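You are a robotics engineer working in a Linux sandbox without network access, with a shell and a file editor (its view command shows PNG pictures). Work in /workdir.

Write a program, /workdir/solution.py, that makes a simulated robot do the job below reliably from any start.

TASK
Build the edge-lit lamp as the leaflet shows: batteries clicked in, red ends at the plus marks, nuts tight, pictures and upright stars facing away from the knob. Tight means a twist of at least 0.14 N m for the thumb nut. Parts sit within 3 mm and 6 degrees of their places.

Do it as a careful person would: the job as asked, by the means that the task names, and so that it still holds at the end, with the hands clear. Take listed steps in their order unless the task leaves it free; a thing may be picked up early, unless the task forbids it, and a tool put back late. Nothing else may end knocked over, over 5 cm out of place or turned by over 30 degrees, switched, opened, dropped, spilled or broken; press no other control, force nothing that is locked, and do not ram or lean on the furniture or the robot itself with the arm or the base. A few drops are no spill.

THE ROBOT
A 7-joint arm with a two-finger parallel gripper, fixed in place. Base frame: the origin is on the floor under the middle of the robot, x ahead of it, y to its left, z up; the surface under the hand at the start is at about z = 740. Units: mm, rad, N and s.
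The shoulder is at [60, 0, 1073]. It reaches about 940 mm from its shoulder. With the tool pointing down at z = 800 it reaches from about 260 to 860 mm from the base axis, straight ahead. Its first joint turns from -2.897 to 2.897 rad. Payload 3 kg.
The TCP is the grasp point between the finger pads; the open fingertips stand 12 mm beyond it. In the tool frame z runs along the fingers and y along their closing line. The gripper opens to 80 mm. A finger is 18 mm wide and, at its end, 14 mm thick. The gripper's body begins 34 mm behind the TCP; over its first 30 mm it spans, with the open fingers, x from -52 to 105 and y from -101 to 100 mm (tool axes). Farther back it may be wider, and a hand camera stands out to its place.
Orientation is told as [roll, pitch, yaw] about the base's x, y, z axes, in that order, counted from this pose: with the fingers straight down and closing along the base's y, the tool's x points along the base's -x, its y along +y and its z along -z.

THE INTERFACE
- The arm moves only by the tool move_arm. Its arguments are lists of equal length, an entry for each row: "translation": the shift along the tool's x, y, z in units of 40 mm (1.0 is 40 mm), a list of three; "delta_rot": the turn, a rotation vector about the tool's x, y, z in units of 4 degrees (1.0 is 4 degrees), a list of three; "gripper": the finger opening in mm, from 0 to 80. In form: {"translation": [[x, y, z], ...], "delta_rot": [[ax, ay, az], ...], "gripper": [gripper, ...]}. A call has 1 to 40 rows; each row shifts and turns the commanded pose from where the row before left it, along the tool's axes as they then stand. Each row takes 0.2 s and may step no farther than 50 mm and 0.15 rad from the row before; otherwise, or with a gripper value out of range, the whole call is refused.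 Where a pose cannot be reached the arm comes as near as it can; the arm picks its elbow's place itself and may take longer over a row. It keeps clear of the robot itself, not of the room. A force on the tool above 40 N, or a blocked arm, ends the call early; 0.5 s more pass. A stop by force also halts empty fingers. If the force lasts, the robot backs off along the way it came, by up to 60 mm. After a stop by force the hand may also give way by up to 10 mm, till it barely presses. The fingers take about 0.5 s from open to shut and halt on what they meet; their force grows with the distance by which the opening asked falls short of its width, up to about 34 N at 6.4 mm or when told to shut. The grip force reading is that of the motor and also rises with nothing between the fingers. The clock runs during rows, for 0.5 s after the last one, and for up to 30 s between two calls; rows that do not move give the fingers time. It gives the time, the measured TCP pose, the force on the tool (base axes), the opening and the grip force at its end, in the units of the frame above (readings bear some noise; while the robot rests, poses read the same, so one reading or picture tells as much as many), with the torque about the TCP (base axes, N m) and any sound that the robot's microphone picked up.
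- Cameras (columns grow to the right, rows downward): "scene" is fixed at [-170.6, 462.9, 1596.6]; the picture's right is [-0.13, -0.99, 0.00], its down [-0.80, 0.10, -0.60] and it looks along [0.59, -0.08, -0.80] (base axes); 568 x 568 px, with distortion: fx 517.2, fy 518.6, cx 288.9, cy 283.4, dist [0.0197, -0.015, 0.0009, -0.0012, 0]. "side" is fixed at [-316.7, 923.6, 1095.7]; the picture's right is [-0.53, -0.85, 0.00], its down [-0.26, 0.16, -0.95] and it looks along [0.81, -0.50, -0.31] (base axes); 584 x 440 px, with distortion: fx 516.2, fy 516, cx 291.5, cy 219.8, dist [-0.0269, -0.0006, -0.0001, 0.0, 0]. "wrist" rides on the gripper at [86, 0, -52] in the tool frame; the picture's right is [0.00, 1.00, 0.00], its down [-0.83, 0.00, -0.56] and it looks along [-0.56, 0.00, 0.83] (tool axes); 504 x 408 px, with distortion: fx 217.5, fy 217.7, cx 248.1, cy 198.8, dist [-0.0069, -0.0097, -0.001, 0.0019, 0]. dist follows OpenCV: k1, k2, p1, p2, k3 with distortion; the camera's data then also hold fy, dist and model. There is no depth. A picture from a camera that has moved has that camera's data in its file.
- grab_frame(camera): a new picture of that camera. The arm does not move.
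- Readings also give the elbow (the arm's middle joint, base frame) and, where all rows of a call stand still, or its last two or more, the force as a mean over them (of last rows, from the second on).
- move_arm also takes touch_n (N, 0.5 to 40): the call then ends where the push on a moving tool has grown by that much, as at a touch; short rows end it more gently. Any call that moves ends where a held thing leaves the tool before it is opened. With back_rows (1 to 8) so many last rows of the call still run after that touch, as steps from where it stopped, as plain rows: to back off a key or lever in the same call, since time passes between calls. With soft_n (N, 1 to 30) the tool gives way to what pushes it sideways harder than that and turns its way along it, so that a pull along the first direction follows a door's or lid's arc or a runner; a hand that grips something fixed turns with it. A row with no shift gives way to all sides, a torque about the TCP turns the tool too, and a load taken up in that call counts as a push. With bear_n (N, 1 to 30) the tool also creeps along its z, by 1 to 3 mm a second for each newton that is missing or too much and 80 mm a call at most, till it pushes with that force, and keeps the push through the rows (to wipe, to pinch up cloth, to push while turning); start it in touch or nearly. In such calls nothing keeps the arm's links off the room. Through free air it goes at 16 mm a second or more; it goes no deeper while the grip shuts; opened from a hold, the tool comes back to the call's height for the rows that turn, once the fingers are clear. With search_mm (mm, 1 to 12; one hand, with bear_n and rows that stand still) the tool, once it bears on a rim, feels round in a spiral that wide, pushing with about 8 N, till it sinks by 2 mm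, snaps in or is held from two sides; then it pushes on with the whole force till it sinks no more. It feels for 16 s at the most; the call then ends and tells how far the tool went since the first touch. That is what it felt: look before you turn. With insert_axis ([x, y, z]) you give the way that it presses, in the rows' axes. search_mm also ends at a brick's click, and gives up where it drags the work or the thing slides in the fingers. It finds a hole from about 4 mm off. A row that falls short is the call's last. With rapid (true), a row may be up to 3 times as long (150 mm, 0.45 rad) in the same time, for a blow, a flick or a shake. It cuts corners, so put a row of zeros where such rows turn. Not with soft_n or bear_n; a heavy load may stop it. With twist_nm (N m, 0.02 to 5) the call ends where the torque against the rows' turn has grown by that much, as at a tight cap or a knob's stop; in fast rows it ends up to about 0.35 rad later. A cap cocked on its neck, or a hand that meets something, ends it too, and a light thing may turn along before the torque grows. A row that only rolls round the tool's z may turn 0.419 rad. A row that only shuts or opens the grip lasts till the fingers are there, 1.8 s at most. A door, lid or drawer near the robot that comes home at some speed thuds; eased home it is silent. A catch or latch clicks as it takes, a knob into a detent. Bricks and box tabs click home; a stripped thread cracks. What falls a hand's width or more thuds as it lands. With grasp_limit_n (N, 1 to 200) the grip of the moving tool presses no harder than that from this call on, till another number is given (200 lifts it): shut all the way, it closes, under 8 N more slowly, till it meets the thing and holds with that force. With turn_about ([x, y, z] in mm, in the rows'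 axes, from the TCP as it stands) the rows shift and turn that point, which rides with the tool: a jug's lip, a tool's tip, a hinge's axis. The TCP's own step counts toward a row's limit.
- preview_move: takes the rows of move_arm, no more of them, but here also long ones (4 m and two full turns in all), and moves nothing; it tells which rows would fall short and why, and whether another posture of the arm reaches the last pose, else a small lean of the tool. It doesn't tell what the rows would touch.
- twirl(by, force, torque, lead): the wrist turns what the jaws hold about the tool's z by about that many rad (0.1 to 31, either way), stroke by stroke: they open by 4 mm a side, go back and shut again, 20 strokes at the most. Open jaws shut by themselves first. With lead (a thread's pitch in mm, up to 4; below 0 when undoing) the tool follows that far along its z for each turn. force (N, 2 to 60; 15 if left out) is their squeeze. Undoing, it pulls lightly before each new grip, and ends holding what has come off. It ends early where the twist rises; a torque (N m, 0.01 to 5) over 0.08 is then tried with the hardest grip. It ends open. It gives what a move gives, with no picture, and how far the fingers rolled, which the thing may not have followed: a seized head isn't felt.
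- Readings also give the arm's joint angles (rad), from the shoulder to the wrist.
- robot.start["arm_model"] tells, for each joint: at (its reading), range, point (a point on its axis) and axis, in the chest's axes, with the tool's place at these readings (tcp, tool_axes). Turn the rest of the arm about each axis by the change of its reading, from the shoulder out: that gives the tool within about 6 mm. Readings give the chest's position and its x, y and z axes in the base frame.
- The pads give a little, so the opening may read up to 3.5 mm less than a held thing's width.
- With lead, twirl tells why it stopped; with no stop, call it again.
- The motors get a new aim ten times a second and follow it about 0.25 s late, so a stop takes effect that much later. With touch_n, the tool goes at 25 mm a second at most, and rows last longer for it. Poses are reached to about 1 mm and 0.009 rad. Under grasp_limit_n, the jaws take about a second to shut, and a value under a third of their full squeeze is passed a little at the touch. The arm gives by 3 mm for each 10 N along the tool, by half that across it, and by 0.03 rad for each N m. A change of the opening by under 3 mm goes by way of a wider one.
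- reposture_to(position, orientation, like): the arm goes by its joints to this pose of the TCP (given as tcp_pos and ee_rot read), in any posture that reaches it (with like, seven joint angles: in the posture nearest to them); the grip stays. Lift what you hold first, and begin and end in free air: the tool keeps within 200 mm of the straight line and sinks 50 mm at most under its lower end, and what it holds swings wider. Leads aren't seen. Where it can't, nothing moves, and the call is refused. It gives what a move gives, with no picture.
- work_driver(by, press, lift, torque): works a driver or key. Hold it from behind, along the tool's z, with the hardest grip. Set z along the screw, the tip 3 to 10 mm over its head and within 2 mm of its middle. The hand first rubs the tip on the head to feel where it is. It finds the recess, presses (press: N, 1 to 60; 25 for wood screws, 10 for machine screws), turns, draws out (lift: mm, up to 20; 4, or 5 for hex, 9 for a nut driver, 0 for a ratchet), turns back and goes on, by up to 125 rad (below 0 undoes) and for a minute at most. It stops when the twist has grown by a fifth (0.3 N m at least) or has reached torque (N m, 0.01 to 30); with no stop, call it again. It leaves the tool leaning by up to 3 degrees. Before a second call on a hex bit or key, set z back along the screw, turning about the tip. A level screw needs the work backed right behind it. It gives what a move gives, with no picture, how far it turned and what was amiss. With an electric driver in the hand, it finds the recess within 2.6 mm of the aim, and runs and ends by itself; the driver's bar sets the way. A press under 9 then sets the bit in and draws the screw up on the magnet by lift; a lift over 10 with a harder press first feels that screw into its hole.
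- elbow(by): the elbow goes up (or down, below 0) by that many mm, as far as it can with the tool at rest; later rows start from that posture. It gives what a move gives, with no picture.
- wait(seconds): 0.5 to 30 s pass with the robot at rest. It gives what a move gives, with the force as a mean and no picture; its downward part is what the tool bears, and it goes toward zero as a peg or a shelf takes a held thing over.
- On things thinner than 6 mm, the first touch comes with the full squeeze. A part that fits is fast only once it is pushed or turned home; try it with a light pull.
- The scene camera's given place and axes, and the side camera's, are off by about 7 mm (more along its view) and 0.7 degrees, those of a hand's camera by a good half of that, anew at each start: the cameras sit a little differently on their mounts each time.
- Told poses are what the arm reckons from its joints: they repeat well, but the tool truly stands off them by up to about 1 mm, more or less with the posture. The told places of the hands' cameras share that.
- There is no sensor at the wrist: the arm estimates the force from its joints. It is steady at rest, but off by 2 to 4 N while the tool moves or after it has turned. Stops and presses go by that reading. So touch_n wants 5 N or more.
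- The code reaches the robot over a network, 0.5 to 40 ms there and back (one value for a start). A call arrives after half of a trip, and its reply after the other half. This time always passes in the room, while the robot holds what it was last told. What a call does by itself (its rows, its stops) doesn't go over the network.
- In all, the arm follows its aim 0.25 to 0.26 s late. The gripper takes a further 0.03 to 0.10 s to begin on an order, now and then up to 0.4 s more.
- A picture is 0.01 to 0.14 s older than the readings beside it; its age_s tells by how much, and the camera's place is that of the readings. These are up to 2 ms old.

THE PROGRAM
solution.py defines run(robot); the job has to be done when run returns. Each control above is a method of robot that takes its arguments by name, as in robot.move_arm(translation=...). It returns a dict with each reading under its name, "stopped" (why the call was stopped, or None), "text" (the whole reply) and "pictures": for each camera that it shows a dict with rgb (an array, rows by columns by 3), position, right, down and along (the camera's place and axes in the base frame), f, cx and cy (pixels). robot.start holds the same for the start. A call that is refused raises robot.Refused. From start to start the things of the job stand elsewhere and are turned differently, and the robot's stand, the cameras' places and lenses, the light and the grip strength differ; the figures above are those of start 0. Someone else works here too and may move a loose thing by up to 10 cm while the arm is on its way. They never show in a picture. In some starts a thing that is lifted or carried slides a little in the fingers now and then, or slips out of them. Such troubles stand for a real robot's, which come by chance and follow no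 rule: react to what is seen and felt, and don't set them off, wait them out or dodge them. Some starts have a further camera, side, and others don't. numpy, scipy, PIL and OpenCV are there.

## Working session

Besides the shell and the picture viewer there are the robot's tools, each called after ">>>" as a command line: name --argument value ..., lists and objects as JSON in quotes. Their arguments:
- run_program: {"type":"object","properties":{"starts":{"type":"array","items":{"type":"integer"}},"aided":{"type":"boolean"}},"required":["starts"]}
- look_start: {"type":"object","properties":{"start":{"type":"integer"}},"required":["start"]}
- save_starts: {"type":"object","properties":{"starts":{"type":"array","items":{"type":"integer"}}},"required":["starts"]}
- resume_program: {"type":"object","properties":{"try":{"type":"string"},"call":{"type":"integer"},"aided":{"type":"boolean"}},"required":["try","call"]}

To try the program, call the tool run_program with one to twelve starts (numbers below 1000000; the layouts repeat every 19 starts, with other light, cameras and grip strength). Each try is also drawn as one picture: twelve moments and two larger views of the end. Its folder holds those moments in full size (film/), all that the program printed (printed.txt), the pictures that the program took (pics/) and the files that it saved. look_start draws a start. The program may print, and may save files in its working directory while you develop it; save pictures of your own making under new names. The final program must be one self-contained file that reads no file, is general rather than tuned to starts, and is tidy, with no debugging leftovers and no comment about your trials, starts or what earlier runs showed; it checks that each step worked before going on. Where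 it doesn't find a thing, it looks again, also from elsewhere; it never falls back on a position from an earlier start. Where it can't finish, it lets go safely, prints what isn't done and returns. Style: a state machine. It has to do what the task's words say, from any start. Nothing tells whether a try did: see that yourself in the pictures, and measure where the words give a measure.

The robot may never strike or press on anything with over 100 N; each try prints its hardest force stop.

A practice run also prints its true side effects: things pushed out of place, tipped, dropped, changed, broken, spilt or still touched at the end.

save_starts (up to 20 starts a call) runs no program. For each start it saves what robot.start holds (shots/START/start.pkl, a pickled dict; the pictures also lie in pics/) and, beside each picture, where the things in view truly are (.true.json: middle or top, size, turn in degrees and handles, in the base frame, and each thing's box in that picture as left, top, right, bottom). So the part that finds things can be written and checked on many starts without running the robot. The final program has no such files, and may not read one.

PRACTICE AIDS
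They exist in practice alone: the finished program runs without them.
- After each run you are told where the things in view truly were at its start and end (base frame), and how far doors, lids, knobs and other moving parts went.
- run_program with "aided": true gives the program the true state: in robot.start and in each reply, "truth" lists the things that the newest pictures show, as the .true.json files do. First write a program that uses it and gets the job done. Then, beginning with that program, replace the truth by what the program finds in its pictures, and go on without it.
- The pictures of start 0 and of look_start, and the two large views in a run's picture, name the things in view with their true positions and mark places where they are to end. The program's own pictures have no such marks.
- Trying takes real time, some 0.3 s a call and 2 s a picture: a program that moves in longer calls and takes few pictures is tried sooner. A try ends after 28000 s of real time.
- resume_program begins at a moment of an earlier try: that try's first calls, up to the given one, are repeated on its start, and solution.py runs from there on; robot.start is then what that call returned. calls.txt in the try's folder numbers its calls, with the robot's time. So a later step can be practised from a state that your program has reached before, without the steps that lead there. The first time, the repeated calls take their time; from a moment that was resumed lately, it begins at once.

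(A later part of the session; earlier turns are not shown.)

```bash
cd /workdir; cat src/k_handler.py
```

```text
# ---------------------------------------------------------------------------- handling parts

STANDING = np.array([5, 5, 0.3, 0.001, 0.001, 0.04])
FIRMLY_HELD = np.array([2.0, 0.25, 0.6, 0.004, 0.01, 0.004])
SLID = np.array([6.0, 0.25, 6.0, 0.004, 0.2, 0.004])
SEATED = np.array([0.6, 0.6, 4.0, 0.01, 0.04, 0.005])
SEAT_TOLERANCE = 1.8
BACKLASH = 0.6
THREAD_LENGTH, THREAD_PITCH = 4.7, 0.8
THREAD_ANGLE = 2 * math.pi * THREAD_LENGTH / THREAD_PITCH
# Twists to ask for, call by call; the later ones suit a weak grip.
NUT_TORQUES = (0.19,) * 6 + (0.165, 0.145)
TWIRL_ANGLE = 10.4
NUT_GRIP_HEIGHT = 15.0


def size_of(change):
    """One figure for a shift and a turn: the turn counts as the shift that it gives 100 mm out."""
    return norm(change * [1, 1, 1, 100, 100, 100])


class Handler(Worker):
    """Takes parts up and puts them into their places."""

    def _besides(self, view, *bodies):
        return self.bench.bodies(*bodies) + ([self.held.at(view.tool @ self.held.pose)] if self.held else [])

    def _tracked(self, body, view, sigma, *members):
        """The pose at which a view shows a body, or None."""
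        pose, share = track(body, view, self._besides(view, body, *members), sigma)
        note(' seen', body.name, six(body.pose, pose), round(share, 2))
        if share > 0.6 or share > 0.4 and size_of(offset(body.pose, pose)) < 3:
            return flat(*pose[:3, 3], yaw_of(body.pose if body.name == "nut" and len(body.spins) == 1 else pose))
        return None

    def sight(self, body, view):
        """Renews a body's pose, or that of what it stands in; false if the view should show it there but doesn't."""
        bench = self.bench
        if body in (bench.rack, *bench.racked()):
            pose = self._tracked(bench.filled_rack(), view, STANDING, bench.rack, *bench.racked())
            if pose is not None:
                bench.move_rack(raised(pose, bench.table + RACK_FLOOR - pose[2, 3]))
        elif body in (bench.base, *bench.fitted.values()):
            if self.held and extent(bench.lamp(), view, self._besides(view, bench.lamp())) < 2 * LEAST_EXTENT:
                return True
            pose = self._tracked(bench.lamp(), view, STANDING)
            if pose is not None:
                bench.move_lamp(pose)
        else:
            pose = self._tracked(body, view, RESTING)
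            if pose is not None:
                body.pose = pose
            if body.postures and body.name in bench.upset:
                twin, share, _ = recognise(body, view, bench.bodies(body), True)
                note(' posture', [p.solids for p in body.postures].index(twin.solids), round(share, 2), six(body.pose, twin.pose))
                if share > 0.6 and not twin.lies_like(body):
                    bench.remove(body)
                    bench.loose.append(twin)
                    return False
        return pose is not None

    def look_at_lamp(self):
        """Finds the lamp anew from above, and gives the picture."""
        bench = self.bench
        for side, distance in ((0.0, 230.0), (0.9, 300.0), (-0.9, 300.0)):
            lamp = bench.lamp()
            view = self.view_of(lamp.pose[:3, 3] + 30 * UP, side, distance)
            if self.sight(bench.base, view):
                return view
            look = BASE_LOOK if lamp is bench.base else DECK_LOOK
            for found in bench.search(lamp, look, lamp.pose[2, 3], [view], near=lamp.pose[:3, 3]):
                bench.move_lamp(found.pose)
                return view
        raise Setback("the lamp was not found")

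    def look_at_rack(self):
        """Finds the rack anew from above, and gives the picture."""
        bench = self.bench
        for side in (0.0, 0.9, -0.9):
            view = self.view_of(bench.rack.pose[:3, 3] + 50 * UP, side, 300.0)
            if self.sight(bench.rack, view) or bench.find_rack([view]):
                return view
        raise Setback("the rack was not found")

    def lean_of(self, part, view):
        """How a view shows a part to stand off its pose; None if it doesn't show the part there."""
        others = self.bench.bodies(part)
        fits = [(*measure(part.at(part.pose @ lean), [view], others, SEATED, (4, 2))[:2], lean) for lean in part.leans]
        pose, share, lean = max(fits, key=lambda fit: fit[1] - 0.3 * abs(offset(part.pose, fit[0])[3]))
        note(' SEATED', part.name, six(part.pose, pose), round(share, 2), when=share < 0.7 and part.name != 'nut' or 'pane' in part.name.split() or part is self.bench.fitted.get(max(self.bench.fitted, default=0)))
        if share > (0.25 if part.name == "nut" else 0.5) and abs((pose - part.pose @ lean)[2, 3]) < 4.5:
            return inv(part.pose) @ pose
        return None

    def sight_held(self, view, suspect):
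        """Measures how the part sits in the fingers. It may have slid; where that is suspected, less proof will do."""
        held, others = self.held.at(view.tool @ self.held.pose), self.bench.bodies()
        pose, share, _ = measure(held, [view], others, FIRMLY_HELD, (6, 3, 2), view.tool)
        note(' held', six(view.tool, pose @ inv(self.held.pose)), round(share, 2))
        if held.name.endswith("pane"):
            pose = pose if share > 0.6 else held.pose
        elif held.name == "star panel":
            slid = slide_of_sheet(view, held, 1.5 if suspect else 6)
            pose = pose if slid is None else slid
        elif share < 0.85:
            slid, slid_share, _ = measure(held, [view], others, SLID, (16, 10, 6, 3, 2), view.tool)
            note(' slid', six(view.tool, slid @ inv(self.held.pose)), round(slid_share, 2))
            margin = 0.05 if suspect else 0.25 if held.name in RACK_SLOTS else 0.12
            pose = slid if slid_share > max(0.6 if suspect else 0.72, share + margin) else pose
        self.held.pose = inv(view.tool) @ pose

    def approach(self, body, grip, opening, height):
        """Has a close look at a body, and brings the fingers to a height over their place; gives that place."""
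        bench, tool = self.bench, body.pose @ grip.pick
        tops = [apply(part.pose, part.corners)[:, 2].max() for part in bench.racked() if body in (bench.rack, *bench.racked())]
        hover = raised(tool, max(HOVER, max(tops, default=0) + 20 - tool[2, 3]))
        self.travel(hover)
        if not self.sight(body, self.picture()):
            raise Setback(f"the {body.name} is not where it was")
        tool, self.arm.opening = body.pose @ grip.pick, opening
        self.go(raised(tool, hover[2, 3] - tool[2, 3]), raised(tool, height), speed=SAFE_DESCENT, rest=1)
        return tool

    def come_down(self, body, grip, opening):
        """Brings the open fingers down to their place at a body; gives that place."""
        arm, tool = self.arm, self.approach(body, grip, opening, 22)
        arm.feel(-19 * UP, speed=18)
        arm.feel((tool[2, 3] - arm.aim[2, 3]) * UP, speed=6)
        if arm.pose[2, 3] > tool[2, 3] + 4:
            raise Setback(f"the fingers met something on the way down to the {body.name}")
        return tool

    def grasp(self, plan):
        tool = self.come_down(plan.part, plan.grip, plan.opening)
        self.arm.grip(0)
        if self.arm.stopped:
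            self.go(raised(self.arm.aim, 0.8))
            self.arm.grip(0)
        if not max(1.5, plan.grip.width - 4) < self.arm.gap < plan.grip.width + 2:
            raise Setback(f"the {plan.part.name} was not gripped")
        return tool

    def take(self, plan):
        arm, tool = self.arm, self.grasp(plan)
        self.held = plan.part.at(shift(*offset(arm.pose, tool)[:3] * [1, 0, 1]) @ inv(plan.grip.hold))
        self.held_gap = arm.gap
        self.bench.remove(plan.part)
        self.go(raised(arm.aim, 35), speed=40)

    def slide_base(self, plan, way):
        self.grasp(plan)
        hold = inv(self.bench.base.pose) @ self.arm.aim
        self.go(*[pose @ hold for pose in way[1:]], speed=30, rest=1)
        self.bench.move_lamp(way[-1])
        self.let_go()

    def push(self, body, grips, distance):
        """Pushes a body along its own y with the sides of the fingers; gives the pose that it should then have."""
        grip = best_push(self.bench, body, grips)
        if grip is None:
            raise Setback(f"the {body.name} can't be pushed")
        self.come_down(body, grip, grip.width)
        way = body.pose[:3, 1] * np.sign(distance)
        free = self._free_way(way) if body is self.bench.rack else 0
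        self.go(shift(*way * (free + abs(distance))) @ self.arm.aim, speed=25, rest=1)
        self.go(shift(*3 * UP - 3 * way) @ self.arm.aim, raised(self.arm.aim, 40), speed=50)
        return shift(*way * abs(distance)) @ body.pose

    def _free_way(self, way):
        """How far the fingers can go before they meet the rack or what stands in it."""
        rack, hand = self.bench.filled_rack(), apply(self.arm.pose, fingers(round(self.arm.gap)).points)
        return next((step for step in range(1, 25) if rack.distance(hand + step * way) < 0.5), 25)

    def press(self, part, lean=np.eye(4), effort=0):
        """Presses on a fitted part's top and draws it upright; gives how far it stood proud, or None."""
        top = top_of(part)
        aside = (apply(lean, top) - top) * [0, 1, 0]
        grip = best_push(self.bench, part, presses(*top + aside))
        if grip is None:
            return None
        arm, tool = self.arm, self.approach(part, grip, 0.0, 14)
        arm.feel(-(16 + PRESS_HOVER) * UP, touch_n=22 if part.name == "battery" else 10 + 6 * effort)
        if arm.pose[2, 3] < tool[2, 3] - PRESS_HOVER - 1.2:
            arm.feel(-3 * UP)
        proud = arm.pose[2, 3] - tool[2, 3] + PRESS_HOVER
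        if aside.any() and (proud > SEAT_TOLERANCE or part.name.endswith("pane")):
            depth, stroke = (4.0, 1.0) if part.name.endswith("pane") else (1.5, 1 + 0.25 * effort)
            bearing = raised(tool, proud - PRESS_HOVER - depth)
            self.go(bearing, shift(*part.pose[:3, :3] @ aside * -stroke) @ bearing, speed=8, rest=1)
        self.go(raised(arm.aim, 4), raised(arm.aim, 30), speed=50)
        return proud

    def _tool_for(self, seat):
        return self.bench.base.pose @ seat @ inv(self.held.pose)

    def _level(self, seat):
        """Stands the held pane on the deck beside its slot, which undoes a droop and tells how far it has slid."""
        arm, standing = self.arm, raised(self._tool_for(shift(y=-7) @ seat), self.held.depth)
        self.go(raised(standing, 9), speed=40)
        if arm.feel(-16 * UP, touch_n=14) and arm.pose[2, 3] < standing[2, 3] - 4:
            raise Setback(f"the deck was not felt under the {self.held.name}")
        note(' level', round(arm.pose[2, 3] - standing[2, 3], 1))
        self.held.pose = inv(raised(standing, arm.pose[2, 3] - standing[2, 3])) @ standing @ self.held.pose
        self.go(raised(arm.aim, 6), speed=40)

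    def align(self, seat, suspect):
        """Brings the held part over its seat in the lamp, by what the camera shows of both."""
        height = self.held.depth + 9
        self.travel(raised(self._tool_for(seat), height))
        for look in range(3):
            view = self.picture()
            if not self.sight(self.bench.base, view):
                raise Setback("the lamp is not where it was")
            if look == 0 and self.held.name.endswith("pane"):
                self._level(seat)
            else:
                self.sight_held(view, suspect and look == 0)
            hover = raised(self._tool_for(seat), height)
            if size_of(offset(self.arm.aim, hover)) < 2.5:
                return
            self.go(hover, rest=1, speed=50)

    def off_centre(self):
        """Whether the held nut has slid so far that the wrist would not turn it about its own axis."""
        bottom, top = apply(self.held.pose, lattice(0, 0, (0, 14)))
        note(' centre', bottom, top)
        return max(norm(bottom[:2]), norm(top[:2])) > 1.8 or bottom[2] > NUT_GRIP_HEIGHT + 2.5

    def _end_first(self, seat, wider):
        """Tool poses that sway the held part's far end into its opening, and then its near end."""
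        part, tool = self.held, inv(self.held.pose)
        lead = max(part.ends, key=lambda end: norm(end - tool[:3, 3]))
        along, length = unit(lead), 2 * norm(lead)
        across, swing = np.cross(UP, along), 1.6 + 0.008 * tool[2, 3] + wider
        slide = 0.0 if part.name == "deck" else 1 + 0.005 * tool[2, 3]

        def pose(height, tilt, inward, aside=0.0, veer=0.0):
            spot = lead + (part.depth + height) * UP - inward * slide * along + aside * across
            return (self.bench.base.pose @ seat @ shift(*spot) @ turn(*(tilt * across + veer * UP) / length)
                    @ shift(*-lead) @ tool)

        sway = swing * np.array([1, 1, 0, -1, -1, 0] * 4)
        return ([pose(height, 5, 2) for height in (8, 8, 6, 4, 2.5, 2.5)]
                + [pose(height, 5, 2, aside=aside) for height, aside in zip(np.linspace(2.5, -3.5, len(sway)), sway)]
                + [pose(-3.5, 5, -0.8)] * 2
                + [pose(-3.5, tilt, -0.8, veer=veer) for tilt, veer in zip(np.linspace(5, 0, len(sway)), sway)]
                + [pose(-3.5, 0, 0)] * 2)

    def _circling(self, seat):
        """Tool poses that circle the held nut down onto its stud."""
        tool, heights = self._tool_for(seat), self.held.depth + np.linspace(2, -2.5, 24)
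        return [shift(1.3 * math.cos(k), 1.3 * math.sin(k), height) @ tool for k, height in enumerate(heights)] + [
            raised(tool, heights[-1])]

    def click_in(self, seat):
        """Presses the held battery into its clip; false if it didn't click."""
        self.go(raised(self._tool_for(seat), self.held.depth + 5), speed=40, rest=1)
        self.arm.feel(-(self.held.depth + 9) * UP, touch_n=24)
        note(' short', round(self.arm.pose[2, 3] - self._tool_for(seat)[2, 3], 1), self.arm.heard)
        return "snap" in self.arm.heard

    def lower(self, seat, wider):
        """Lowers the held part into its seat, or a nut to where its thread begins; gives how far short it stopped."""
        arm, name = self.arm, self.held.name
        self.go(*(self._circling(seat) if name == "nut" else self._end_first(seat, wider)), speed=40)
        note(' entered', six(arm.aim, arm.pose))
        bottom = self._tool_for(seat)[2, 3] + (THREAD_LENGTH if name == "nut" else 0)
        for _ in range(2):
            arm.feel((bottom - 2.5 - arm.aim[2, 3]) * UP)
            note(' short', round(arm.pose[2, 3] - bottom, 1))
            if arm.pose[2, 3] < bottom + SEAT_TOLERANCE:
                break
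        return arm.pose[2, 3] - bottom

    def tighten(self, nut):
        """Turns the nut between the fingers until its twist holds; gives the angle that this took.

        The tool can creep up or down as it twirls, so it is set back to the nut's height now and then.
        """
        arm, rolled, self.held = self.arm, 0.0, None
        for torque in NUT_TORQUES:
            rolled += arm.twirl(by=TWIRL_ANGLE, force=60, torque=torque, lead=THREAD_PITCH * (rolled < THREAD_ANGLE))
            if "torque asked" in str(arm.stopped):
                arm.grip(0)
                self.go(arm.aim @ turn(z=0.3), rest=1)
                return rolled
            if arm.gap < 15:
                break
            self.go(raised(arm.aim, nut.pose[2, 3] + NUT_GRIP_HEIGHT + 1.5 - arm.aim[2, 3]), speed=20)
        raise Setback("the nut did not get tight")

    def put_down(self, goal):
        """Sets the held part down outside the lamp."""
        part = self.held
        self.travel(raised(goal @ inv(part.pose), 35))
        self.go(raised(self.arm.aim, -5 if part.name in RACK_SLOTS else -22), speed=40)
        self.arm.feel(((goal @ inv(part.pose) - self.arm.aim)[2, 3] - 3) * UP, speed=12, touch_n=6)
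        self.let_go()
        self.bench.loose.append(part.settled(goal))

    def let_go(self, over=0.0):
        """Opens the fingers as far as there is room, or wide once lifted over a neighbour, and draws them off."""
        arm, cloud = self.arm, self.bench.cloud(self.bench.base if self.held is None else None)
        way = unit(UP + (arm.pose @ self.held.pose)[:3, 2]) if self.held else UP
        if over:
            self.go(raised(arm.aim, (arm.pose - arm.aim)[2, 3] + over + BACKLASH), speed=30, rest=1)
        self.held = None
        arm.grip(arm.gap + next((spare for spare in (12, 8)
                                 if over or self.bench.room(raised(arm.pose, 3), arm.gap + spare, cloud)[0] > 1), 5))
        self.go(shift(*30 * way) @ arm.aim, speed=50)
```

```bash
cd /workdir; cat src/l_job.py
```

```text
# ---------------------------------------------------------------------------- the job

# Rounds of pictures: the distance from the shoulder, and bearings from where the fixed camera looks.
SURVEY_ROUNDS = ((600, (-0.33, 0.1, 0.53)), (470, (-0.35, 0.0, 0.35, 0.7)), (730, (-0.25, 0.0, 0.3, 0.7)))
RACK_PULLS = (28, 45, 65, 90, 120, 150)
STEPS_BEFORE_PANELS = len(ROWS) + len(CLIPS)
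# Limits for each of the leaflet's steps.
MOST_SETBACKS, MOST_CHOICES, MOST_STRAIGHTENINGS, MOST_REGRIPS = 12, 30, 4, 10
# Where to aim beside a seat, by the number of times that the part has not gone in.
DITHERS = ((0, 0), (0, 0), (2, 0), (-2, 0), (0, 1.5), (0, -1.5))


class State(Enum):
    SURVEY = auto()
    CHOOSE = auto()
    PLACE_BASE = auto()
    PULL_RACK = auto()
    PULL_DECK = auto()
    RIGHT_PART = auto()
    PICK = auto()
    PARK = auto()
    FIT = auto()
    TIGHTEN = auto()
    VERIFY = auto()
    PRESS = auto()
    STRAIGHTEN = auto()
    REGRIP_NUT = auto()
    RECOVER = auto()
    SEARCH = auto()
    RETURN_RACK = auto()
    FINISH = auto()
    GIVE_UP = auto()


class Job:
    """The state machine. Each state is a method that does its work and names the next state."""

    def __init__(self, robot):
        self.hand, self.refused = Handler(robot), robot.Refused
        self.bench, self.floor = self.hand.bench, None
        self.plan, self.seat, self.sought, self.rack_home = None, None, None, None
        # Steps whose part is in the lamp but may not be home, was felt to be home, or is a nut not yet tight.
        self.doubtful, self.felt, self.slack = set(), set(), set()
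        self.leaning, self.straightened = {}, Counter()
        self.reached, self.setbacks, self.choices, self.misses = 0, 0, 0, 0

    @property
    def step(self):
        """The first of the leaflet's steps that isn't done, or None."""
        undone = {*range(len(STEPS))} - {*self.bench.fitted} | self.doubtful | self.slack
        return min(undone, default=None)

    def run(self, state=State.SURVEY):
        while state:
            try:
                note('STATE', state.name, state is State.CHOOSE and dump(self) or '')
                state = getattr(self, state.name.lower())()
            except (Setback, self.refused) as trouble:
                print(f"{state.name}: {trouble}")
                note('SETBACK', trouble)
                self.setbacks += 1
                if state is State.GIVE_UP:
                    return
                state = State.RECOVER if self.setbacks <= MOST_SETBACKS else State.GIVE_UP

    def survey(self):
        hand, bench, views = self.hand, self.bench, []
        scene = View(hand.arm.picture("scene"))
        middle = hand.chain.bearing(scene.ground(scene.centre, bench.table)[0])
        for distance, bearings in SURVEY_ROUNDS:
            first = not views
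            views += hand.sweep(middle + np.array(bearings), distance)
            if self.floor is None and not self._find_stations(views):
                continue
            bench.find_parts(views, only_missing=not first)
            self.floor = Floor(bench, views)
            note('found', [(p.name, p.pose[:3, 3].round().tolist()) for p in bench.loose], bench.table, six(MOUNT, hand.mount))
            if not any(bench.missing(name) for name in bench.kinds):
                return State.CHOOSE
        if self.floor is None:
            raise Setback("the base and the rack were not both found")
        if self.step not in (None, *bench.fitted) and not bench.named(STEPS[self.step][0]):
            self.setbacks += MOST_SETBACKS // 2
            raise Setback(f"no {STEPS[self.step][0]} was found")
        return State.CHOOSE

    def _find_stations(self, views):
        """Finds the base, the rack and the mat, and calibrates the camera on the base."""
        hand, bench = self.hand, self.bench
        bases = bench.search(bench.base, BASE_LOOK, bench.table + PLATE_HEIGHT, views)
        if not (bases and bench.find_rack(views)):
            return False
        bench.base.pose = bases[0].pose
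        hand.calibrate()
        for view in views:
            view.pose = view.tool @ hand.mount
        bench.find_rack(views)
        self.rack_home = bench.rack.pose
        for mat in bench.search(bench.mat, MAT_LOOK, bench.table, views, least=0.66):
            bench.mat.pose = mat.pose
        return True

    def choose(self):
        bench, step = self.bench, self.step
        if self.leaning:
            return State.STRAIGHTEN
        if step is None:
            return State.RETURN_RACK
        if step > self.reached:
            self.reached, self.setbacks, self.choices, self.misses = step, 0, 0, 0
        self.choices += 1
        if self.choices > MOST_CHOICES:
            return State.GIVE_UP
        self.sought, self.seat = bench.fitted.get(step), None
        if step in self.doubtful:
            return State.PRESS
        if step in self.slack:
            return State.REGRIP_NUT
        name = STEPS[step][0]
        if not bench.named(name):
            bench.upset.add(name)
            return State.SURVEY
        self.sought = max(bench.named(name), key=lambda part: part.better is not None)
        if self.sought.better:
            return State.RIGHT_PART
        if step <= STEPS_BEFORE_PANELS and self.floor.base_margin() < (-10 if bench.fitted else 0):
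            return State.PLACE_BASE
        if self._plan_step():
            return State.PICK
        if self.choices == 1:
            return State.SEARCH
        return State.PULL_DECK if name == "deck" else State.PULL_RACK

    def _plan_step(self):
        """Plans to fit the next part, or else to bring it where it is easier to take; false if neither can be done."""
        bench, (name, seat) = self.bench, STEPS[self.step]
        parts = bench.named(name)
        self.plan = best_plan(bench, parts, [bench.base.pose @ seat @ parts[0].release @ flip for flip in parts[0].flips])
        if self.plan:
            self.seat = inv(bench.base.pose) @ self.plan.goal
            return True
        return name not in (*RACK_SLOTS, "deck") and self._plan_parking(parts)

    def _plan_parking(self, parts, shunned=()):
        """Plans to put one of the parts where it is out of the way and easy to take; false if none can be taken."""
        plans = [best_plan(self.bench, [part], self.floor.parking(part, shunned), direct=False) for part in parts]
        self.plan, self.seat = min(filter(None, plans), key=lambda plan: plan.cost, default=None), None
        return self.plan is not None

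    def place_base(self):
        bench, self.sought = self.bench, self.bench.base
        small = [part for part in bench.loose if part.look and part.name != "deck"]
        way, blocking = self.floor.base_way(small)
        while blocking:
            note(' base way', six(way[0], way[-1]), [p.name for p in blocking])
            if self._plan_parking(blocking, [bench.base.at(pose) for pose in way]):
                return State.PICK
            small = [part for part in small if part not in blocking]
            way, blocking = self.floor.base_way(small)
        note(' base way', six(way[0], way[-1]), [])
        for leg in (way, way[:len(way) // 2 + 1]):
            plan = best_slide(bench, leg)
            if plan:
                self.hand.slide_base(plan, leg)
                self.hand.look_at_lamp()
                return State.CHOOSE if len(leg) == len(way) else State.PLACE_BASE
        raise Setback("no post of the base can be reached")

    def _helps(self, rack_pose):
        """Whether the next part could be taken with the rack at another pose."""
        now = self.bench.rack.pose
        self.bench.move_rack(rack_pose)
        possible = self._plan_step()
        self.bench.move_rack(now)
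        return possible

    def pull_rack(self):
        bench, rack = self.bench, self.bench.filled_rack()
        pulled = -apply(inv(self.rack_home), rack.pose[:3, 3])[1]
        distance = next((distance for distance in RACK_PULLS if pulled + distance < RACK_PULLS[-1] + 10
                         and self._helps(rack.pose @ shift(y=6 - distance))), None)
        if distance is None or not bench.named("green pane"):
            raise Setback(f"the {STEPS[self.step][0]} can't be reached")
        way = [rack.at(rack.pose @ shift(y=-y)) for y in np.linspace(10, distance + 5, 6)]
        blocking = [body for body in bench.bodies(bench.rack, *bench.racked())
                    if min(moved.distance(apply(body.pose, body.points)) for moved in way) < 2]
        note(' pull', distance, [p.name for p in blocking])
        if blocking:
            if all(body in bench.loose for body in blocking) and self._plan_parking(blocking, way):
                return State.PICK
            raise Setback(f"the {blocking[0].name} is in the rack's way")
        self.sought, self.seat = bench.rack, None
        bench.move_rack(self.hand.push(bench.rack, BEHIND_GREEN_PANE, -distance))
        self.hand.look_at_rack()
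        return State.CHOOSE

    def pull_deck(self):
        deck = self.bench.named("deck")[0]
        if norm((deck.pose - self.bench.battens.pose)[:2, 3]) > 40:
            raise Setback("the deck can't be reached")
        deck.pose = self.hand.push(deck, BEYOND_DECK_SLOT, -35)
        self.bench.find_parts([self.hand.view_of(deck.pose[:3, 3], distance=320.0)])
        note(' deck at', [six(self.bench.battens.pose, d.pose) for d in self.bench.named("deck")])
        return State.CHOOSE

    def right_part(self):
        """Plans to set a toppled part down in a better posture, or else to bring it where there is room for that."""
        bench, part = self.bench, self.sought
        choices = [([goal for spot in spots for goal in part.turned(spot)], True)
                   for spots in self.floor.clearings(part, part.better)]
        choices.append((self.floor.clearings(part, part)[0], False))
        plans = (best_plan(bench, [part], goals, direct, self.floor.clutter(part)) for goals, direct in choices)
        self.plan, self.seat = next(filter(None, plans), None), None
        note(' right', qi(part), [len(c[0]) for c in choices], bool(self.plan))
        if self.plan is None:
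            raise Setback(f"the toppled {part.name} can't be reached")
        return State.PICK

    def pick(self):
        note('STEP', self.step, self.plan.part.name, 'PARK' * (self.seat is None), 'cost', round(self.plan.cost, 1), 'grip', (g := self.plan.grip).hold[:3, 3].round(), g.hold[:3, 2], round(g.hold[0, 0], 1), 'skew', offset(g.hold, g.pick)[3:].round(1))
        self.sought = self.plan.part
        self.hand.take(self.plan)
        self.doubtful &= {*self.bench.fitted}
        return State.PARK if self.seat is None else State.FIT

    def park(self):
        self.hand.put_down(self.plan.goal)
        self.sought = self.bench.loose[-1]
        if self.plan.part.better:
            self.bench.find_parts([self.hand.view_of(self.sought.pose[:3, 3])])
            note(' found', [(qi(p), p.pose[:3, 3].round().tolist(), round(yaw_of(p.pose), 1)) for p in self.bench.named(self.sought.name)])
        return State.CHOOSE

    def fit(self):
        hand, part = self.hand, self.plan.part
        seat = shift(*DITHERS[self.misses % len(DITHERS)]) @ self.seat
        hand.align(seat, suspect=self.misses > 0)
        if part.name == "nut" and self.choices < MOST_REGRIPS and hand.off_centre():
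            return self._put_back()
        self.misses += 1
        if part.name == "battery":
            short = 0.0 if hand.click_in(seat) else math.inf
        else:
            short = hand.lower(seat, wider=0.8 * min(self.misses - 1, 2))
        if short > max(SEAT_TOLERANCE, 0.3 * part.depth):
            raise Setback(f"the {part.name} did not go in")
        if part.name == "nut":
            self._enter(part, doubtful=False)
            return State.TIGHTEN
        hand.let_go(over=part.rise)
        self._enter(part, doubtful=short > SEAT_TOLERANCE)
        return State.VERIFY

    def _put_back(self):
        """Turns the plan into one of setting the held part down where it lay, to be looked at and taken anew."""
        self.plan.goal, self.seat = self.plan.part.pose, None
        self.bench.upset.add(self.plan.part.name)
        return State.PARK

    def _seated(self, part):
        """The part of this step as it lies in its seat, turned the way it was to be let go."""
        seat = STEPS[self.step][1]
        return part.at(self.bench.base.pose @ flat(*seat[:3, 3], yaw_of(self.seat)))

    def _enter(self, part, doubtful):
        """Notes that the part of this step is in the lamp."""
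        step = self.step
        self.bench.fitted[step] = self._seated(part)
        self.felt.discard(step)
        if doubtful:
            self.doubtful.add(step)
        if part.name == "nut":
            self.slack.add(step)

    def tighten(self):
        step = self.step
        self.doubtful.add(step)
        rolled = self.hand.tighten(self.bench.fitted[step])
        note(' rolled', round(rolled, 1))
        self.slack.remove(step)
        if rolled > 0.85 * THREAD_ANGLE:
            self.doubtful.remove(step)
        self.hand.let_go()
        return State.VERIFY

    def verify(self):
        """Looks whether the newest part sits in its place, and whether the others that lie open still do."""
        bench, view = self.bench, self.hand.look_at_lamp()
        newest, deck = next(reversed(bench.fitted)), bench.lamp()
        self.leaning = {}
        for step, part in bench.fitted.items():
            covered = deck is not bench.base and part.pose[2, 3] < deck.pose[2, 3] and not part.name.endswith("pane")
            in_view = not covered and extent(part, view, bench.bodies(part)) >= LEAST_EXTENT
            lean = self.hand.lean_of(part, view) if in_view else None
            if lean is None and (in_view or step == newest) and step not in self.felt:
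                self.doubtful.add(step)
            if lean is not None and part.askew(lean) and self.straightened[step] < MOST_STRAIGHTENINGS:
                self.leaning[step] = lean
        return State.CHOOSE

    def straighten(self):
        step = min(self.leaning)
        self.sought, self.seat = self.bench.fitted[step], None
        self.straightened[step] += 1
        proud = self.hand.press(self.sought, self.leaning.pop(step), self.straightened[step] - 1)
        note(' STRAIGHT', self.sought.name, proud)
        return State.VERIFY

    def press(self):
        """Presses a doubtful part home and feels its height. What stays proud is taken up again."""
        bench, step = self.bench, self.step
        part = bench.fitted[step]
        proud = self.hand.press(part)
        note(' PROUD', part.name, proud)
        if proud is not None and proud < -3:
            bench.remove(part)
            self.doubtful.remove(step)
            self.slack.discard(step)
            raise Setback(f"the {part.name} is not in its place")
        if proud is None or proud < SEAT_TOLERANCE:
            self.doubtful.remove(step)
            self.felt.add(step)
            return State.CHOOSE
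        if part.name == "nut":
            self.slack.add(step)
            return State.REGRIP_NUT
        if part.name.endswith("bar") and self.straightened[step] < MOST_STRAIGHTENINGS:
            middle = bench.base.pose[:3, 3] + ROWS["pink"] * bench.base.pose[:3, 1]
            outward = sorted(part.leans[1:], key=lambda lean: -norm(apply(part.pose @ lean, 18 * UP) - middle))
            self.leaning[step] = outward[self.straightened[step] % 2]
            return State.STRAIGHTEN
        seat = STEPS[step][1]
        self.seat = seat @ part.release @ inv(bench.base.pose @ seat) @ part.pose
        self.plan = best_plan(bench, [part], [part.pose])
        if self.plan is None:
            raise Setback(f"the {part.name} does not sit in its place")
        self.plan.grip = self.plan.grip.higher(proud)
        return State.PICK

    def regrip_nut(self):
        bench, step = self.bench, self.step
        nut = bench.fitted[step]
        plan = best_plan(bench, [nut], [nut.pose])
        if plan is None:
            raise Setback("the nut can't be reached")
        self.doubtful.add(step)
        self.hand.grasp(plan)
        return State.TIGHTEN

    def recover(self):
        hand = self.hand
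        if not hand.held:
            hand.let_go()
            return State.SURVEY if self.floor is None else State.SEARCH
        hand.go(raised(hand.arm.aim, hand.held.depth + 10), speed=40)
        if self.seat is None:
            return State.PARK
        if self.setbacks % 3 == 0 and hand.held.name not in RACK_SLOTS:
            return self._put_back()
        hand.look_at_lamp()
        return State.FIT

    def search(self):
        """Looks for the thing last gone for: where it lay and, if it was lost on the way, where it was to go."""
        hand, bench, thing = self.hand, self.bench, self.sought
        lost = thing is not None and thing.name in bench.kinds and bench.missing(thing.name)
        if lost:
            bench.upset.add(thing.name)
        if thing in (None, bench.base, *bench.fitted.values()) or self.step in bench.fitted:
            hand.look_at_lamp()
        elif thing is bench.rack or thing.name in RACK_SLOTS:
            view = hand.look_at_rack()
            if lost and hand.lean_of(thing.at(bench.slot(thing.name)), view) is not None:
                bench.loose.append(thing.at(bench.slot(thing.name)))
        elif not lost and thing not in bench.loose:
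            return State.CHOOSE
        elif self.setbacks % 4 == 3 and thing.better is None:
            bench.remove(thing)
            return State.SURVEY
        else:
            bench.upset |= {thing.name} if self.setbacks > 1 else set()
            bench.find_parts([hand.view_of(thing.pose[:3, 3], (0.0, 0.0, 0.9, -0.9)[self.setbacks % 4])])
            note(' found', [(qi(p), p.pose[:3, 3].round().tolist(), round(yaw_of(p.pose), 1)) for p in bench.named(thing.name)])
        if lost and bench.missing(thing.name):
            view = hand.look_at_lamp()
            if self.seat is not None and hand.lean_of(self._seated(thing), view) is not None:
                self._enter(thing, doubtful=True)
            bench.find_parts([view], only_missing=True)
        return State.CHOOSE

    def return_rack(self):
        bench = self.bench
        distance = -apply(inv(self.rack_home), bench.rack.pose[:3, 3])[1]
        if distance < 35:
            return State.FINISH
        self.sought = bench.rack
        bench.move_rack(self.hand.push(bench.rack, BEFORE_RACK_STEP, distance))
        self.hand.look_at_rack()
        return State.RETURN_RACK

    def finish(self):
        self.hand.stand_clear()
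        print("The lamp is built.")

    def give_up(self):
        first = len(STEPS) if self.step is None else self.step
        print("Not done:", ", ".join(name for name, _ in STEPS[first:]) or "putting the rack back")
        if self.hand.held:
            self.hand.put_down(self.plan.part.pose)
        else:
            self.hand.let_go()
        self.hand.stand_clear()


def run(robot):
    Job(robot).run()
```

```bash
cd /workdir; cat dev/ghost.py; cat dev/hooks.py; cat dev/ed.py; ls dev
```

```text
# runs the real Job on a kinematic ghost arm, from saved surveys
exec(open('/workdir/dev/p1.py').read().split("def simulate")[0])
import pickle
def dump(j): pass
OUT=[]
def note(*a, when=True):
    if a[0]=='STEP':
        if a[3] or a[5]>2.5 or a[2]=='pink pane': OUT.append(f"{'park-' if a[3] else ''}{a[2]}({a[5]}{' %s %.1f'%(a[7][[0,2]],a[8][0]) if 'pane' in a[2] and 'panel' not in a[2] else ''})")
        G.ctx=a[2]
    elif a[0]=='SETBACK': OUT.append('!'+str(a[1]).upper())
    elif a[0]==' base way' and not a[2]: OUT.append(f'base{a[1][[0,1,5]].round()}')
    elif a[0]==' pull': OUT.append(f'rack{a[1]}{a[2]}')
    elif a[0]==' deck at': OUT.append('pulldeck')
    elif a[0]=='STATE': G.state=a[1]
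def print(*a,**k): OUT.append(' '.join(map(str,a))) if not ':' in str(a[0]) or 'Not' in a[0] else 0
class G: state=ctx=''; seen=set(); t=0
def flag(s):
    k=(s.split('=')[0],G.state,G.ctx)
    if k not in G.seen: G.seen.add(k); OUT.append(f'[{G.state[:4]} {G.ctx}: {s}]')
class Robot:
    class Refused(Exception): pass
    def __init__(s,i): s.start=load(f'/workdir/shots/{i}/start.pkl')
def ghost(k):
    i=k%19; R=np.random.default_rng(k); OUT.clear(); G.seen=set(); t0=time.time(); job=Job(Robot(i)); h=job.hand; a=h.arm; B=job.bench
    if i==7: job.floor=restore_bench(B,load(sorted(glob.glob(f'/workdir/runs/020_start45/s0*.pkl'))[0]))
    elif i<12: job.floor=restore_bench(B,load(sorted(glob.glob(f'/workdir/runs/012_start{i+19}/s0*.pkl'))[0]))
    else:
        B0,F=bench_of(i); B.__dict__.update({k:v for k,v in B0.__dict__.items() if k!='chain'}); F.bench=B; job.floor=F
    job.rack_home=B.rack.pose; im0=draw(B,job.floor); a.opening=0
    def check(p,target):
        s=CH.stretch(p)-FULL_STRETCH
        if s>3: flag(f'stretch={s:.0f}')
        cl=B.cloud(target,*[B.battens]*(G.ctx=='deck')); cl=cl[norm(cl-p[:3,3],axis=1)<300]
        f,m=B.room(p,a.gap,cl)
        if f<-1 and G.state not in('PULL_RACK','RETURN_RACK','PULL_DECK'): flag(f'finger={f:.1f}')
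        if m<1 and G.state not in('PULL_RACK','RETURN_RACK','PLACE_BASE'): flag(f'palm={m:.1f}')
    def rows(poses,**o):
        if 'grasp_limit_n' in o: a.gap=(19 if G.state=='PLACE_BASE' else job.plan.grip.width-1) if a.opening==0 else a.opening
        elif not h.held and G.state not in('PLACE_BASE','TIGHTEN'): a.gap=a.opening
        for p in poses[::-3]: check(p,B.base if G.state=='PLACE_BASE' else job.plan and job.plan.part if G.state!='FIT' or h.held else None)
        a.aim=a.pose=poses[-1]; a.stopped=None; a.heard='snap'; j=CH.solve(a.pose); a.joints=a.joints if j is None else j; return True
    def swing(goal,j):
        r=h._way_room(a.joints,j,B.cloud())
        if r<8: flag(f'way={r:.0f}')
        a.aim=a.pose=goal; a.joints=j; a.stopped=None; return True
    def feel(step,**o):
        if step[2]==-16 and G.state=='FIT': a.move(shift(z=-9)@a.aim); return False
        if G.state in('FIT','PARK') and G.ctx not in('pink pane','green pane'): step=step+(4 if G.ctx=='battery' and G.state=='FIT' else 2.5)*UP
        a.move(shift(*step)@a.aim); return True
    def twirl(**o):
        cl=B.cloud(B.fitted[job.step]); r=min(B.room(a.pose@turn(z=q),30,cl)[1] for q in turns(24))
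        if r<5: flag(f'twirl={r:.0f}')
        a.stopped='torque asked'; return 37
    a._rows,a.swing,a.feel,a.twirl=rows,swing,feel,twirl
    h.picture=lambda:None; h.sight=lambda b,v:True; h.sight_held=lambda v,s:None; h.lean_of=lambda p,v:np.eye(4); globals()['extent']=lambda *a:99; B.find_parts=lambda *a,**k:None
    def survey(): OUT.append('SURVEY'); return State.GIVE_UP
    job.survey=survey
    def recover(): return None
    job.recover=recover
    if k>=19:
        jig=lambda p,d,r: p@flat(*R.normal(0,d,2),0,R.normal(0,r))
        for p in B.loose:
            if p.look: p.pose=jig(p.pose,.8,.01)
        B.move_lamp(jig(B.base.pose,.5,.003))
        pd,sb,pu,pick=h.put_down,h.slide_base,h.push,job.pick
        def put_down(goal):
            pd(goal); p=B.loose[-1]; p.pose=jig(p.pose,1,.03)
        def slide_base(plan,way):
            sb(plan,way); B.move_lamp(jig(B.base.pose,3,.025))
        def push(body,grips,d):
            p=pu(body,grips,d); return jig(p,abs(d)/40,abs(d)/2500)
        events={int(R.integers(0,6)):'move'} if R.random()<.7 else {}
        for _ in range(R.integers(0,3)): events.setdefault(int(R.integers(0,16)),'drop')
        count=[0]
        def picking():
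            part=job.plan.part
            if not part.look or part.name=='deck': return pick()
            count[0]+=1; ev=events.get(count[0]-1)
            if not ev: return pick()
            plan=job.floor.clearance(B.bodies(part)); here=part.pose[:3,3]
            for _ in range(400):
                kind=B.kinds[part.name]; yaw=yaw_of(part.pose)
                if ev=='move': spot=here[:2]+R.uniform(30,100)*unit(R.normal(size=2))
                else:
                    if kind.postures: kind=kind.postures[R.choice([0,2,2,2,3] if 'bar' in part.name else [0,1,2])]
                    spot=here[:2]+R.normal(0,20,2)+(B.base.pose[:2,3]-here[:2])*max(0,R.uniform(-1,1)); yaw+=R.normal(0,.3)
                new=kind.at(flat(*spot,B.table+kind.rest,yaw))
                if job.floor.read(plan,in_plan(apply(new.pose,new.points))).min()>(12 if ev=='move' else 4) and 380<CH.distance(new.pose[:3,3])<820:
                    B.remove(part); B.loose.append(new); OUT.append(f'<{ev} {part.name} {qi(new)}>'); job.setbacks+=1; return State.CHOOSE
            return pick()
        h.put_down,h.slide_base,h.push,job.pick=put_down,slide_base,push,picking
        job.recover=lambda:(State.CHOOSE if not h.held else None)
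    job.run(State.CHOOSE)
    if k>=19:
        bad='built' not in OUT[-1]; O=[o for o in OUT if 'battery: finger=-1' not in o and not o.startswith('pink pane(')]
        O=[o for o,b in zip(O,['']+O) if o!=b]
        OUT[:]=O if bad else ['ok',f"parks{sum(o.startswith('park') for o in OUT)}"]+[o for o in O if o[0] in '[!']
        if bad: pickle.dump(dict(table=B.table,fixed=[b.pose for b in (B.base,B.rack,B.mat,B.battens)],loose=[(p.name,p.pose) for p in B.loose],quarters=[qi(p) for p in B.loose],fitted={i:(p.name,p.pose) for i,p in B.fitted.items()},floor=(job.floor.corner,job.floor.strange)),open(f'/tmp/g{k}.pkl','wb'))
    sys.stdout.write(f'{k}/{i}: '+' '.join(OUT)+f' {time.time()-t0:.0f}s\n'); sys.stdout.flush()
    im=np.ascontiguousarray(np.hstack([im0,draw(B,job.floor)])); cv2.putText(im,str(k),(5,20),0,.7,(255,0,0),2); return im
if __name__=='__main__':
    from multiprocessing import Pool
    L=[x for a in sys.argv[1:] for x in (range(*map(int,a.split(':'))) if ':' in a else [int(a)])] or range(19)
    out(Pool(2).map(ghost,L,1)[:6],2)


# ---- development hooks (not part of the final program)
import pickle, time, sys
RESUME_FOR = 330
FORCED = ''
np.set_printoptions(precision=2, suppress=True, linewidth=200)
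class Logged:
    """counts calls, logs them"""
    def __init__(s, robot): s.r = robot; s.n = 0; s.start = robot.start; s.Refused = robot.Refused; s.log = open('log.txt', 'w'); s.t = 0; s.truth = None
    def __getattr__(s, k):
        f = getattr(s.r, k)
        def g(**kw):
            o = f(**kw); s.n += 1; s.t = o.get('t', s.t)
            if s.t > CAP[0]: raise SystemExit('dev time cap')
            if k == 'twirl' or 'heard' in o['text']: s.log.write('   RAW ' + repr({a: b for a, b in o.items() if a not in ('text', 'pictures', 'tcp_pos', 'ee_rot', 'joint angles', 'elbow', 'chest position', 'chest axes', 'truth')})[:700] + '\n')
            if o.get('truth'): s.truth = o['truth']
            if k != 'grab_frame':
                extra = [l for l in o['text'].split('\n') if not l.startswith(('t:', 'tcp', 'ee_', 'contact', 'wrist_t', 'finger_g', 'grasp_f', 'joint a', 'elbow', 'chest', 'joints allow', 'mean force', 'stops so far'))]
                opts = {a: b for a, b in kw.items() if a not in ('translation', 'delta_rot', 'gripper', 'position', 'orientation', 'like')}
                s.log.write(f"  {s.n} t{s.t} {k[:4]} {len(kw.get('gripper', []))} {opts} {o['tcp_pos']} {o['ee_rot']} F{o['contact_force']} T{o['wrist_torque']} g{o['finger_gap']}/{o['grasp_force']} {' | '.join(extra)[:260]}\n"); s.log.flush()
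            return o
        return g
LOG = None; CAP = [3600]
def note(*a, when=True):
    if when: LOG.log.write(' '.join(str(x) for x in a) + '\n'); LOG.log.flush()
_pic = Worker.picture
def _picture(self):
    p = dict(self.arm.picture('wrist')); p['tcp'] = self.arm.pose[:3, 3].copy(); p['gap'] = self.arm.gap; p['mount'] = self.mount
    p['bodies'] = [(b.name, b.pose) for b in self.bench.bodies()]; p['quarters'] = [qi(b) for b in self.bench.bodies()]; p['held'] = self.held and (self.held.name, self.held.pose); p['table'] = self.bench.table
    p['truth'] = LOG.truth
    pickle.dump(p, open(f'v{LOG.n:04d}.pkl', 'wb')); note(f'  {LOG.n} picture')
    return View(p, p['tcp'], p['gap'], self.mount)
Worker.picture = _picture
def qi(p): return [q.solids for q in p.postures].index(p.solids) if p.postures else 0
def six(a, b): return (offset(a, b) * [1, 1, 1, 1e3, 1e3, 1e3]).round(1)
def dump(job):
    w = job.hand; B = w.bench; F = job.floor
    pickle.dump(dict(mount=w.mount, table=B.table, aim=w.arm.aim, opening=w.arm.opening, fixed=[b.pose for b in (B.base, B.rack, B.mat, B.battens)], loose=[(p.name, p.pose) for p in B.loose], quarters=[qi(p) for p in B.loose], upset=B.upset, leaning=job.leaning,
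        fitted={i: (p.name, p.pose) for i, p in B.fitted.items()}, floor=(F.corner, F.strange), home=job.rack_home, sets=(job.doubtful, job.felt, job.slack)), open(f's{LOG.n:04d}.pkl', 'wb')); note('  state', LOG.n)
def restore_bench(B, s):
    B.table = s['table']; B.base.pose, B.rack.pose, B.mat.pose, B.battens.pose = s['fixed']; B.loose = [(B.kinds[n].postures[q] if q else B.kinds[n]).at(p) for (n, p), q in zip(s['loose'], s.get('quarters', [0] * 99))]; B.upset = s.get('upset', set()); B.fitted = {i: B.kinds[n].at(p) for i, (n, p) in s['fitted'].items()}
    F = Floor.__new__(Floor); F.bench = B; F.corner, F.strange = s['floor']; st = np.arange(0, 1400, CELL); F.spots = F.corner + st + 1j * st[:, None]; return F
def restore(job, f):
    s = pickle.load(open(f, 'rb')); w = job.hand; w.mount, w.arm.aim, w.arm.opening, job.rack_home = s['mount'], s['aim'], s['opening'], s['home']; job.floor = restore_bench(job.bench, s); job.doubtful, job.felt, job.slack = s.get('sets', (set(), set(), set())); job.leaning = s.get('leaning', {})
def run(robot):
    global LOG
    LOG = Logged(robot); job = Job(LOG)
    import glob
    if robot.start['t'] > 0:
        for f in sorted(glob.glob('/workdir/runs/*/s0*.pkl'), reverse=True):
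            if FORCED in f if FORCED else norm(pickle.load(open(f, 'rb')).get('aim', np.eye(4))[:3, 3] - robot.start['tcp_pos']) < 2.2 and any(f' t{robot.start["t"] - d:.1f} ' in open(f[:-9] + 'log.txt').read() for d in (0, .1, .2, .3)):
                LOG.n = int(f[-8:-4]); CAP[0] = robot.start['t'] + RESUME_FOR; restore(job, f); note('restored', f); return job.run(State.CHOOSE)
        raise SystemExit('no state')
    job.run()
def edit(p, *pairs):
    s=open(p).read()
    for a,b in pairs:
        if isinstance(a,tuple):
            i=s.index(a[0]); j=s.index(a[1],i) if a[1] else len(s); s=s[:i]+b+s[j:]
        else:
            assert s.count(a)==1,(p,a,s.count(a)); s=s.replace(a,b)
    open(p,'w').write(s)
base_model.py
baseviews.pkl
baseviews2.pkl
c1.py
cal0.py
col.py
dv.py
e.py
e1.py
e2.py
e3.py
ed.py
f1.py
f2.py
f3.py
f4.py
f5.py
g2.py
g3.py
g4.py
g5.py
g6.py
g7.py
geo.py
ghost.py
h1.py
h2.py
h5.py
h6.py
h7.py
h8.py
hooks.py
k1.py
k2.py
k3.py
k4.py
k5.py
k6.py
l1.py
lay.py
lay2.py
lg.sh
lib0.py
ls.py
m1.py
m2.py
m3.py
m4.py
m5.py
m5b.py
m6.py
m7.py
n.sh
p1.py
pfit.py
q1.py
q2.py
q3.py
q4.py
raw.sh
st.py
st2.py
sum.sh
t.py
t1.py
t2.py
t3.py
v.py
v1.py
x1.py
x11.pkl
x2.py
z.py
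```

```bash
cd /workdir; ps aux | grep python | head
```

```text
agent    11980  0.0  0.0   4320  2692 ?        S    17:36   0:00 grep python
```

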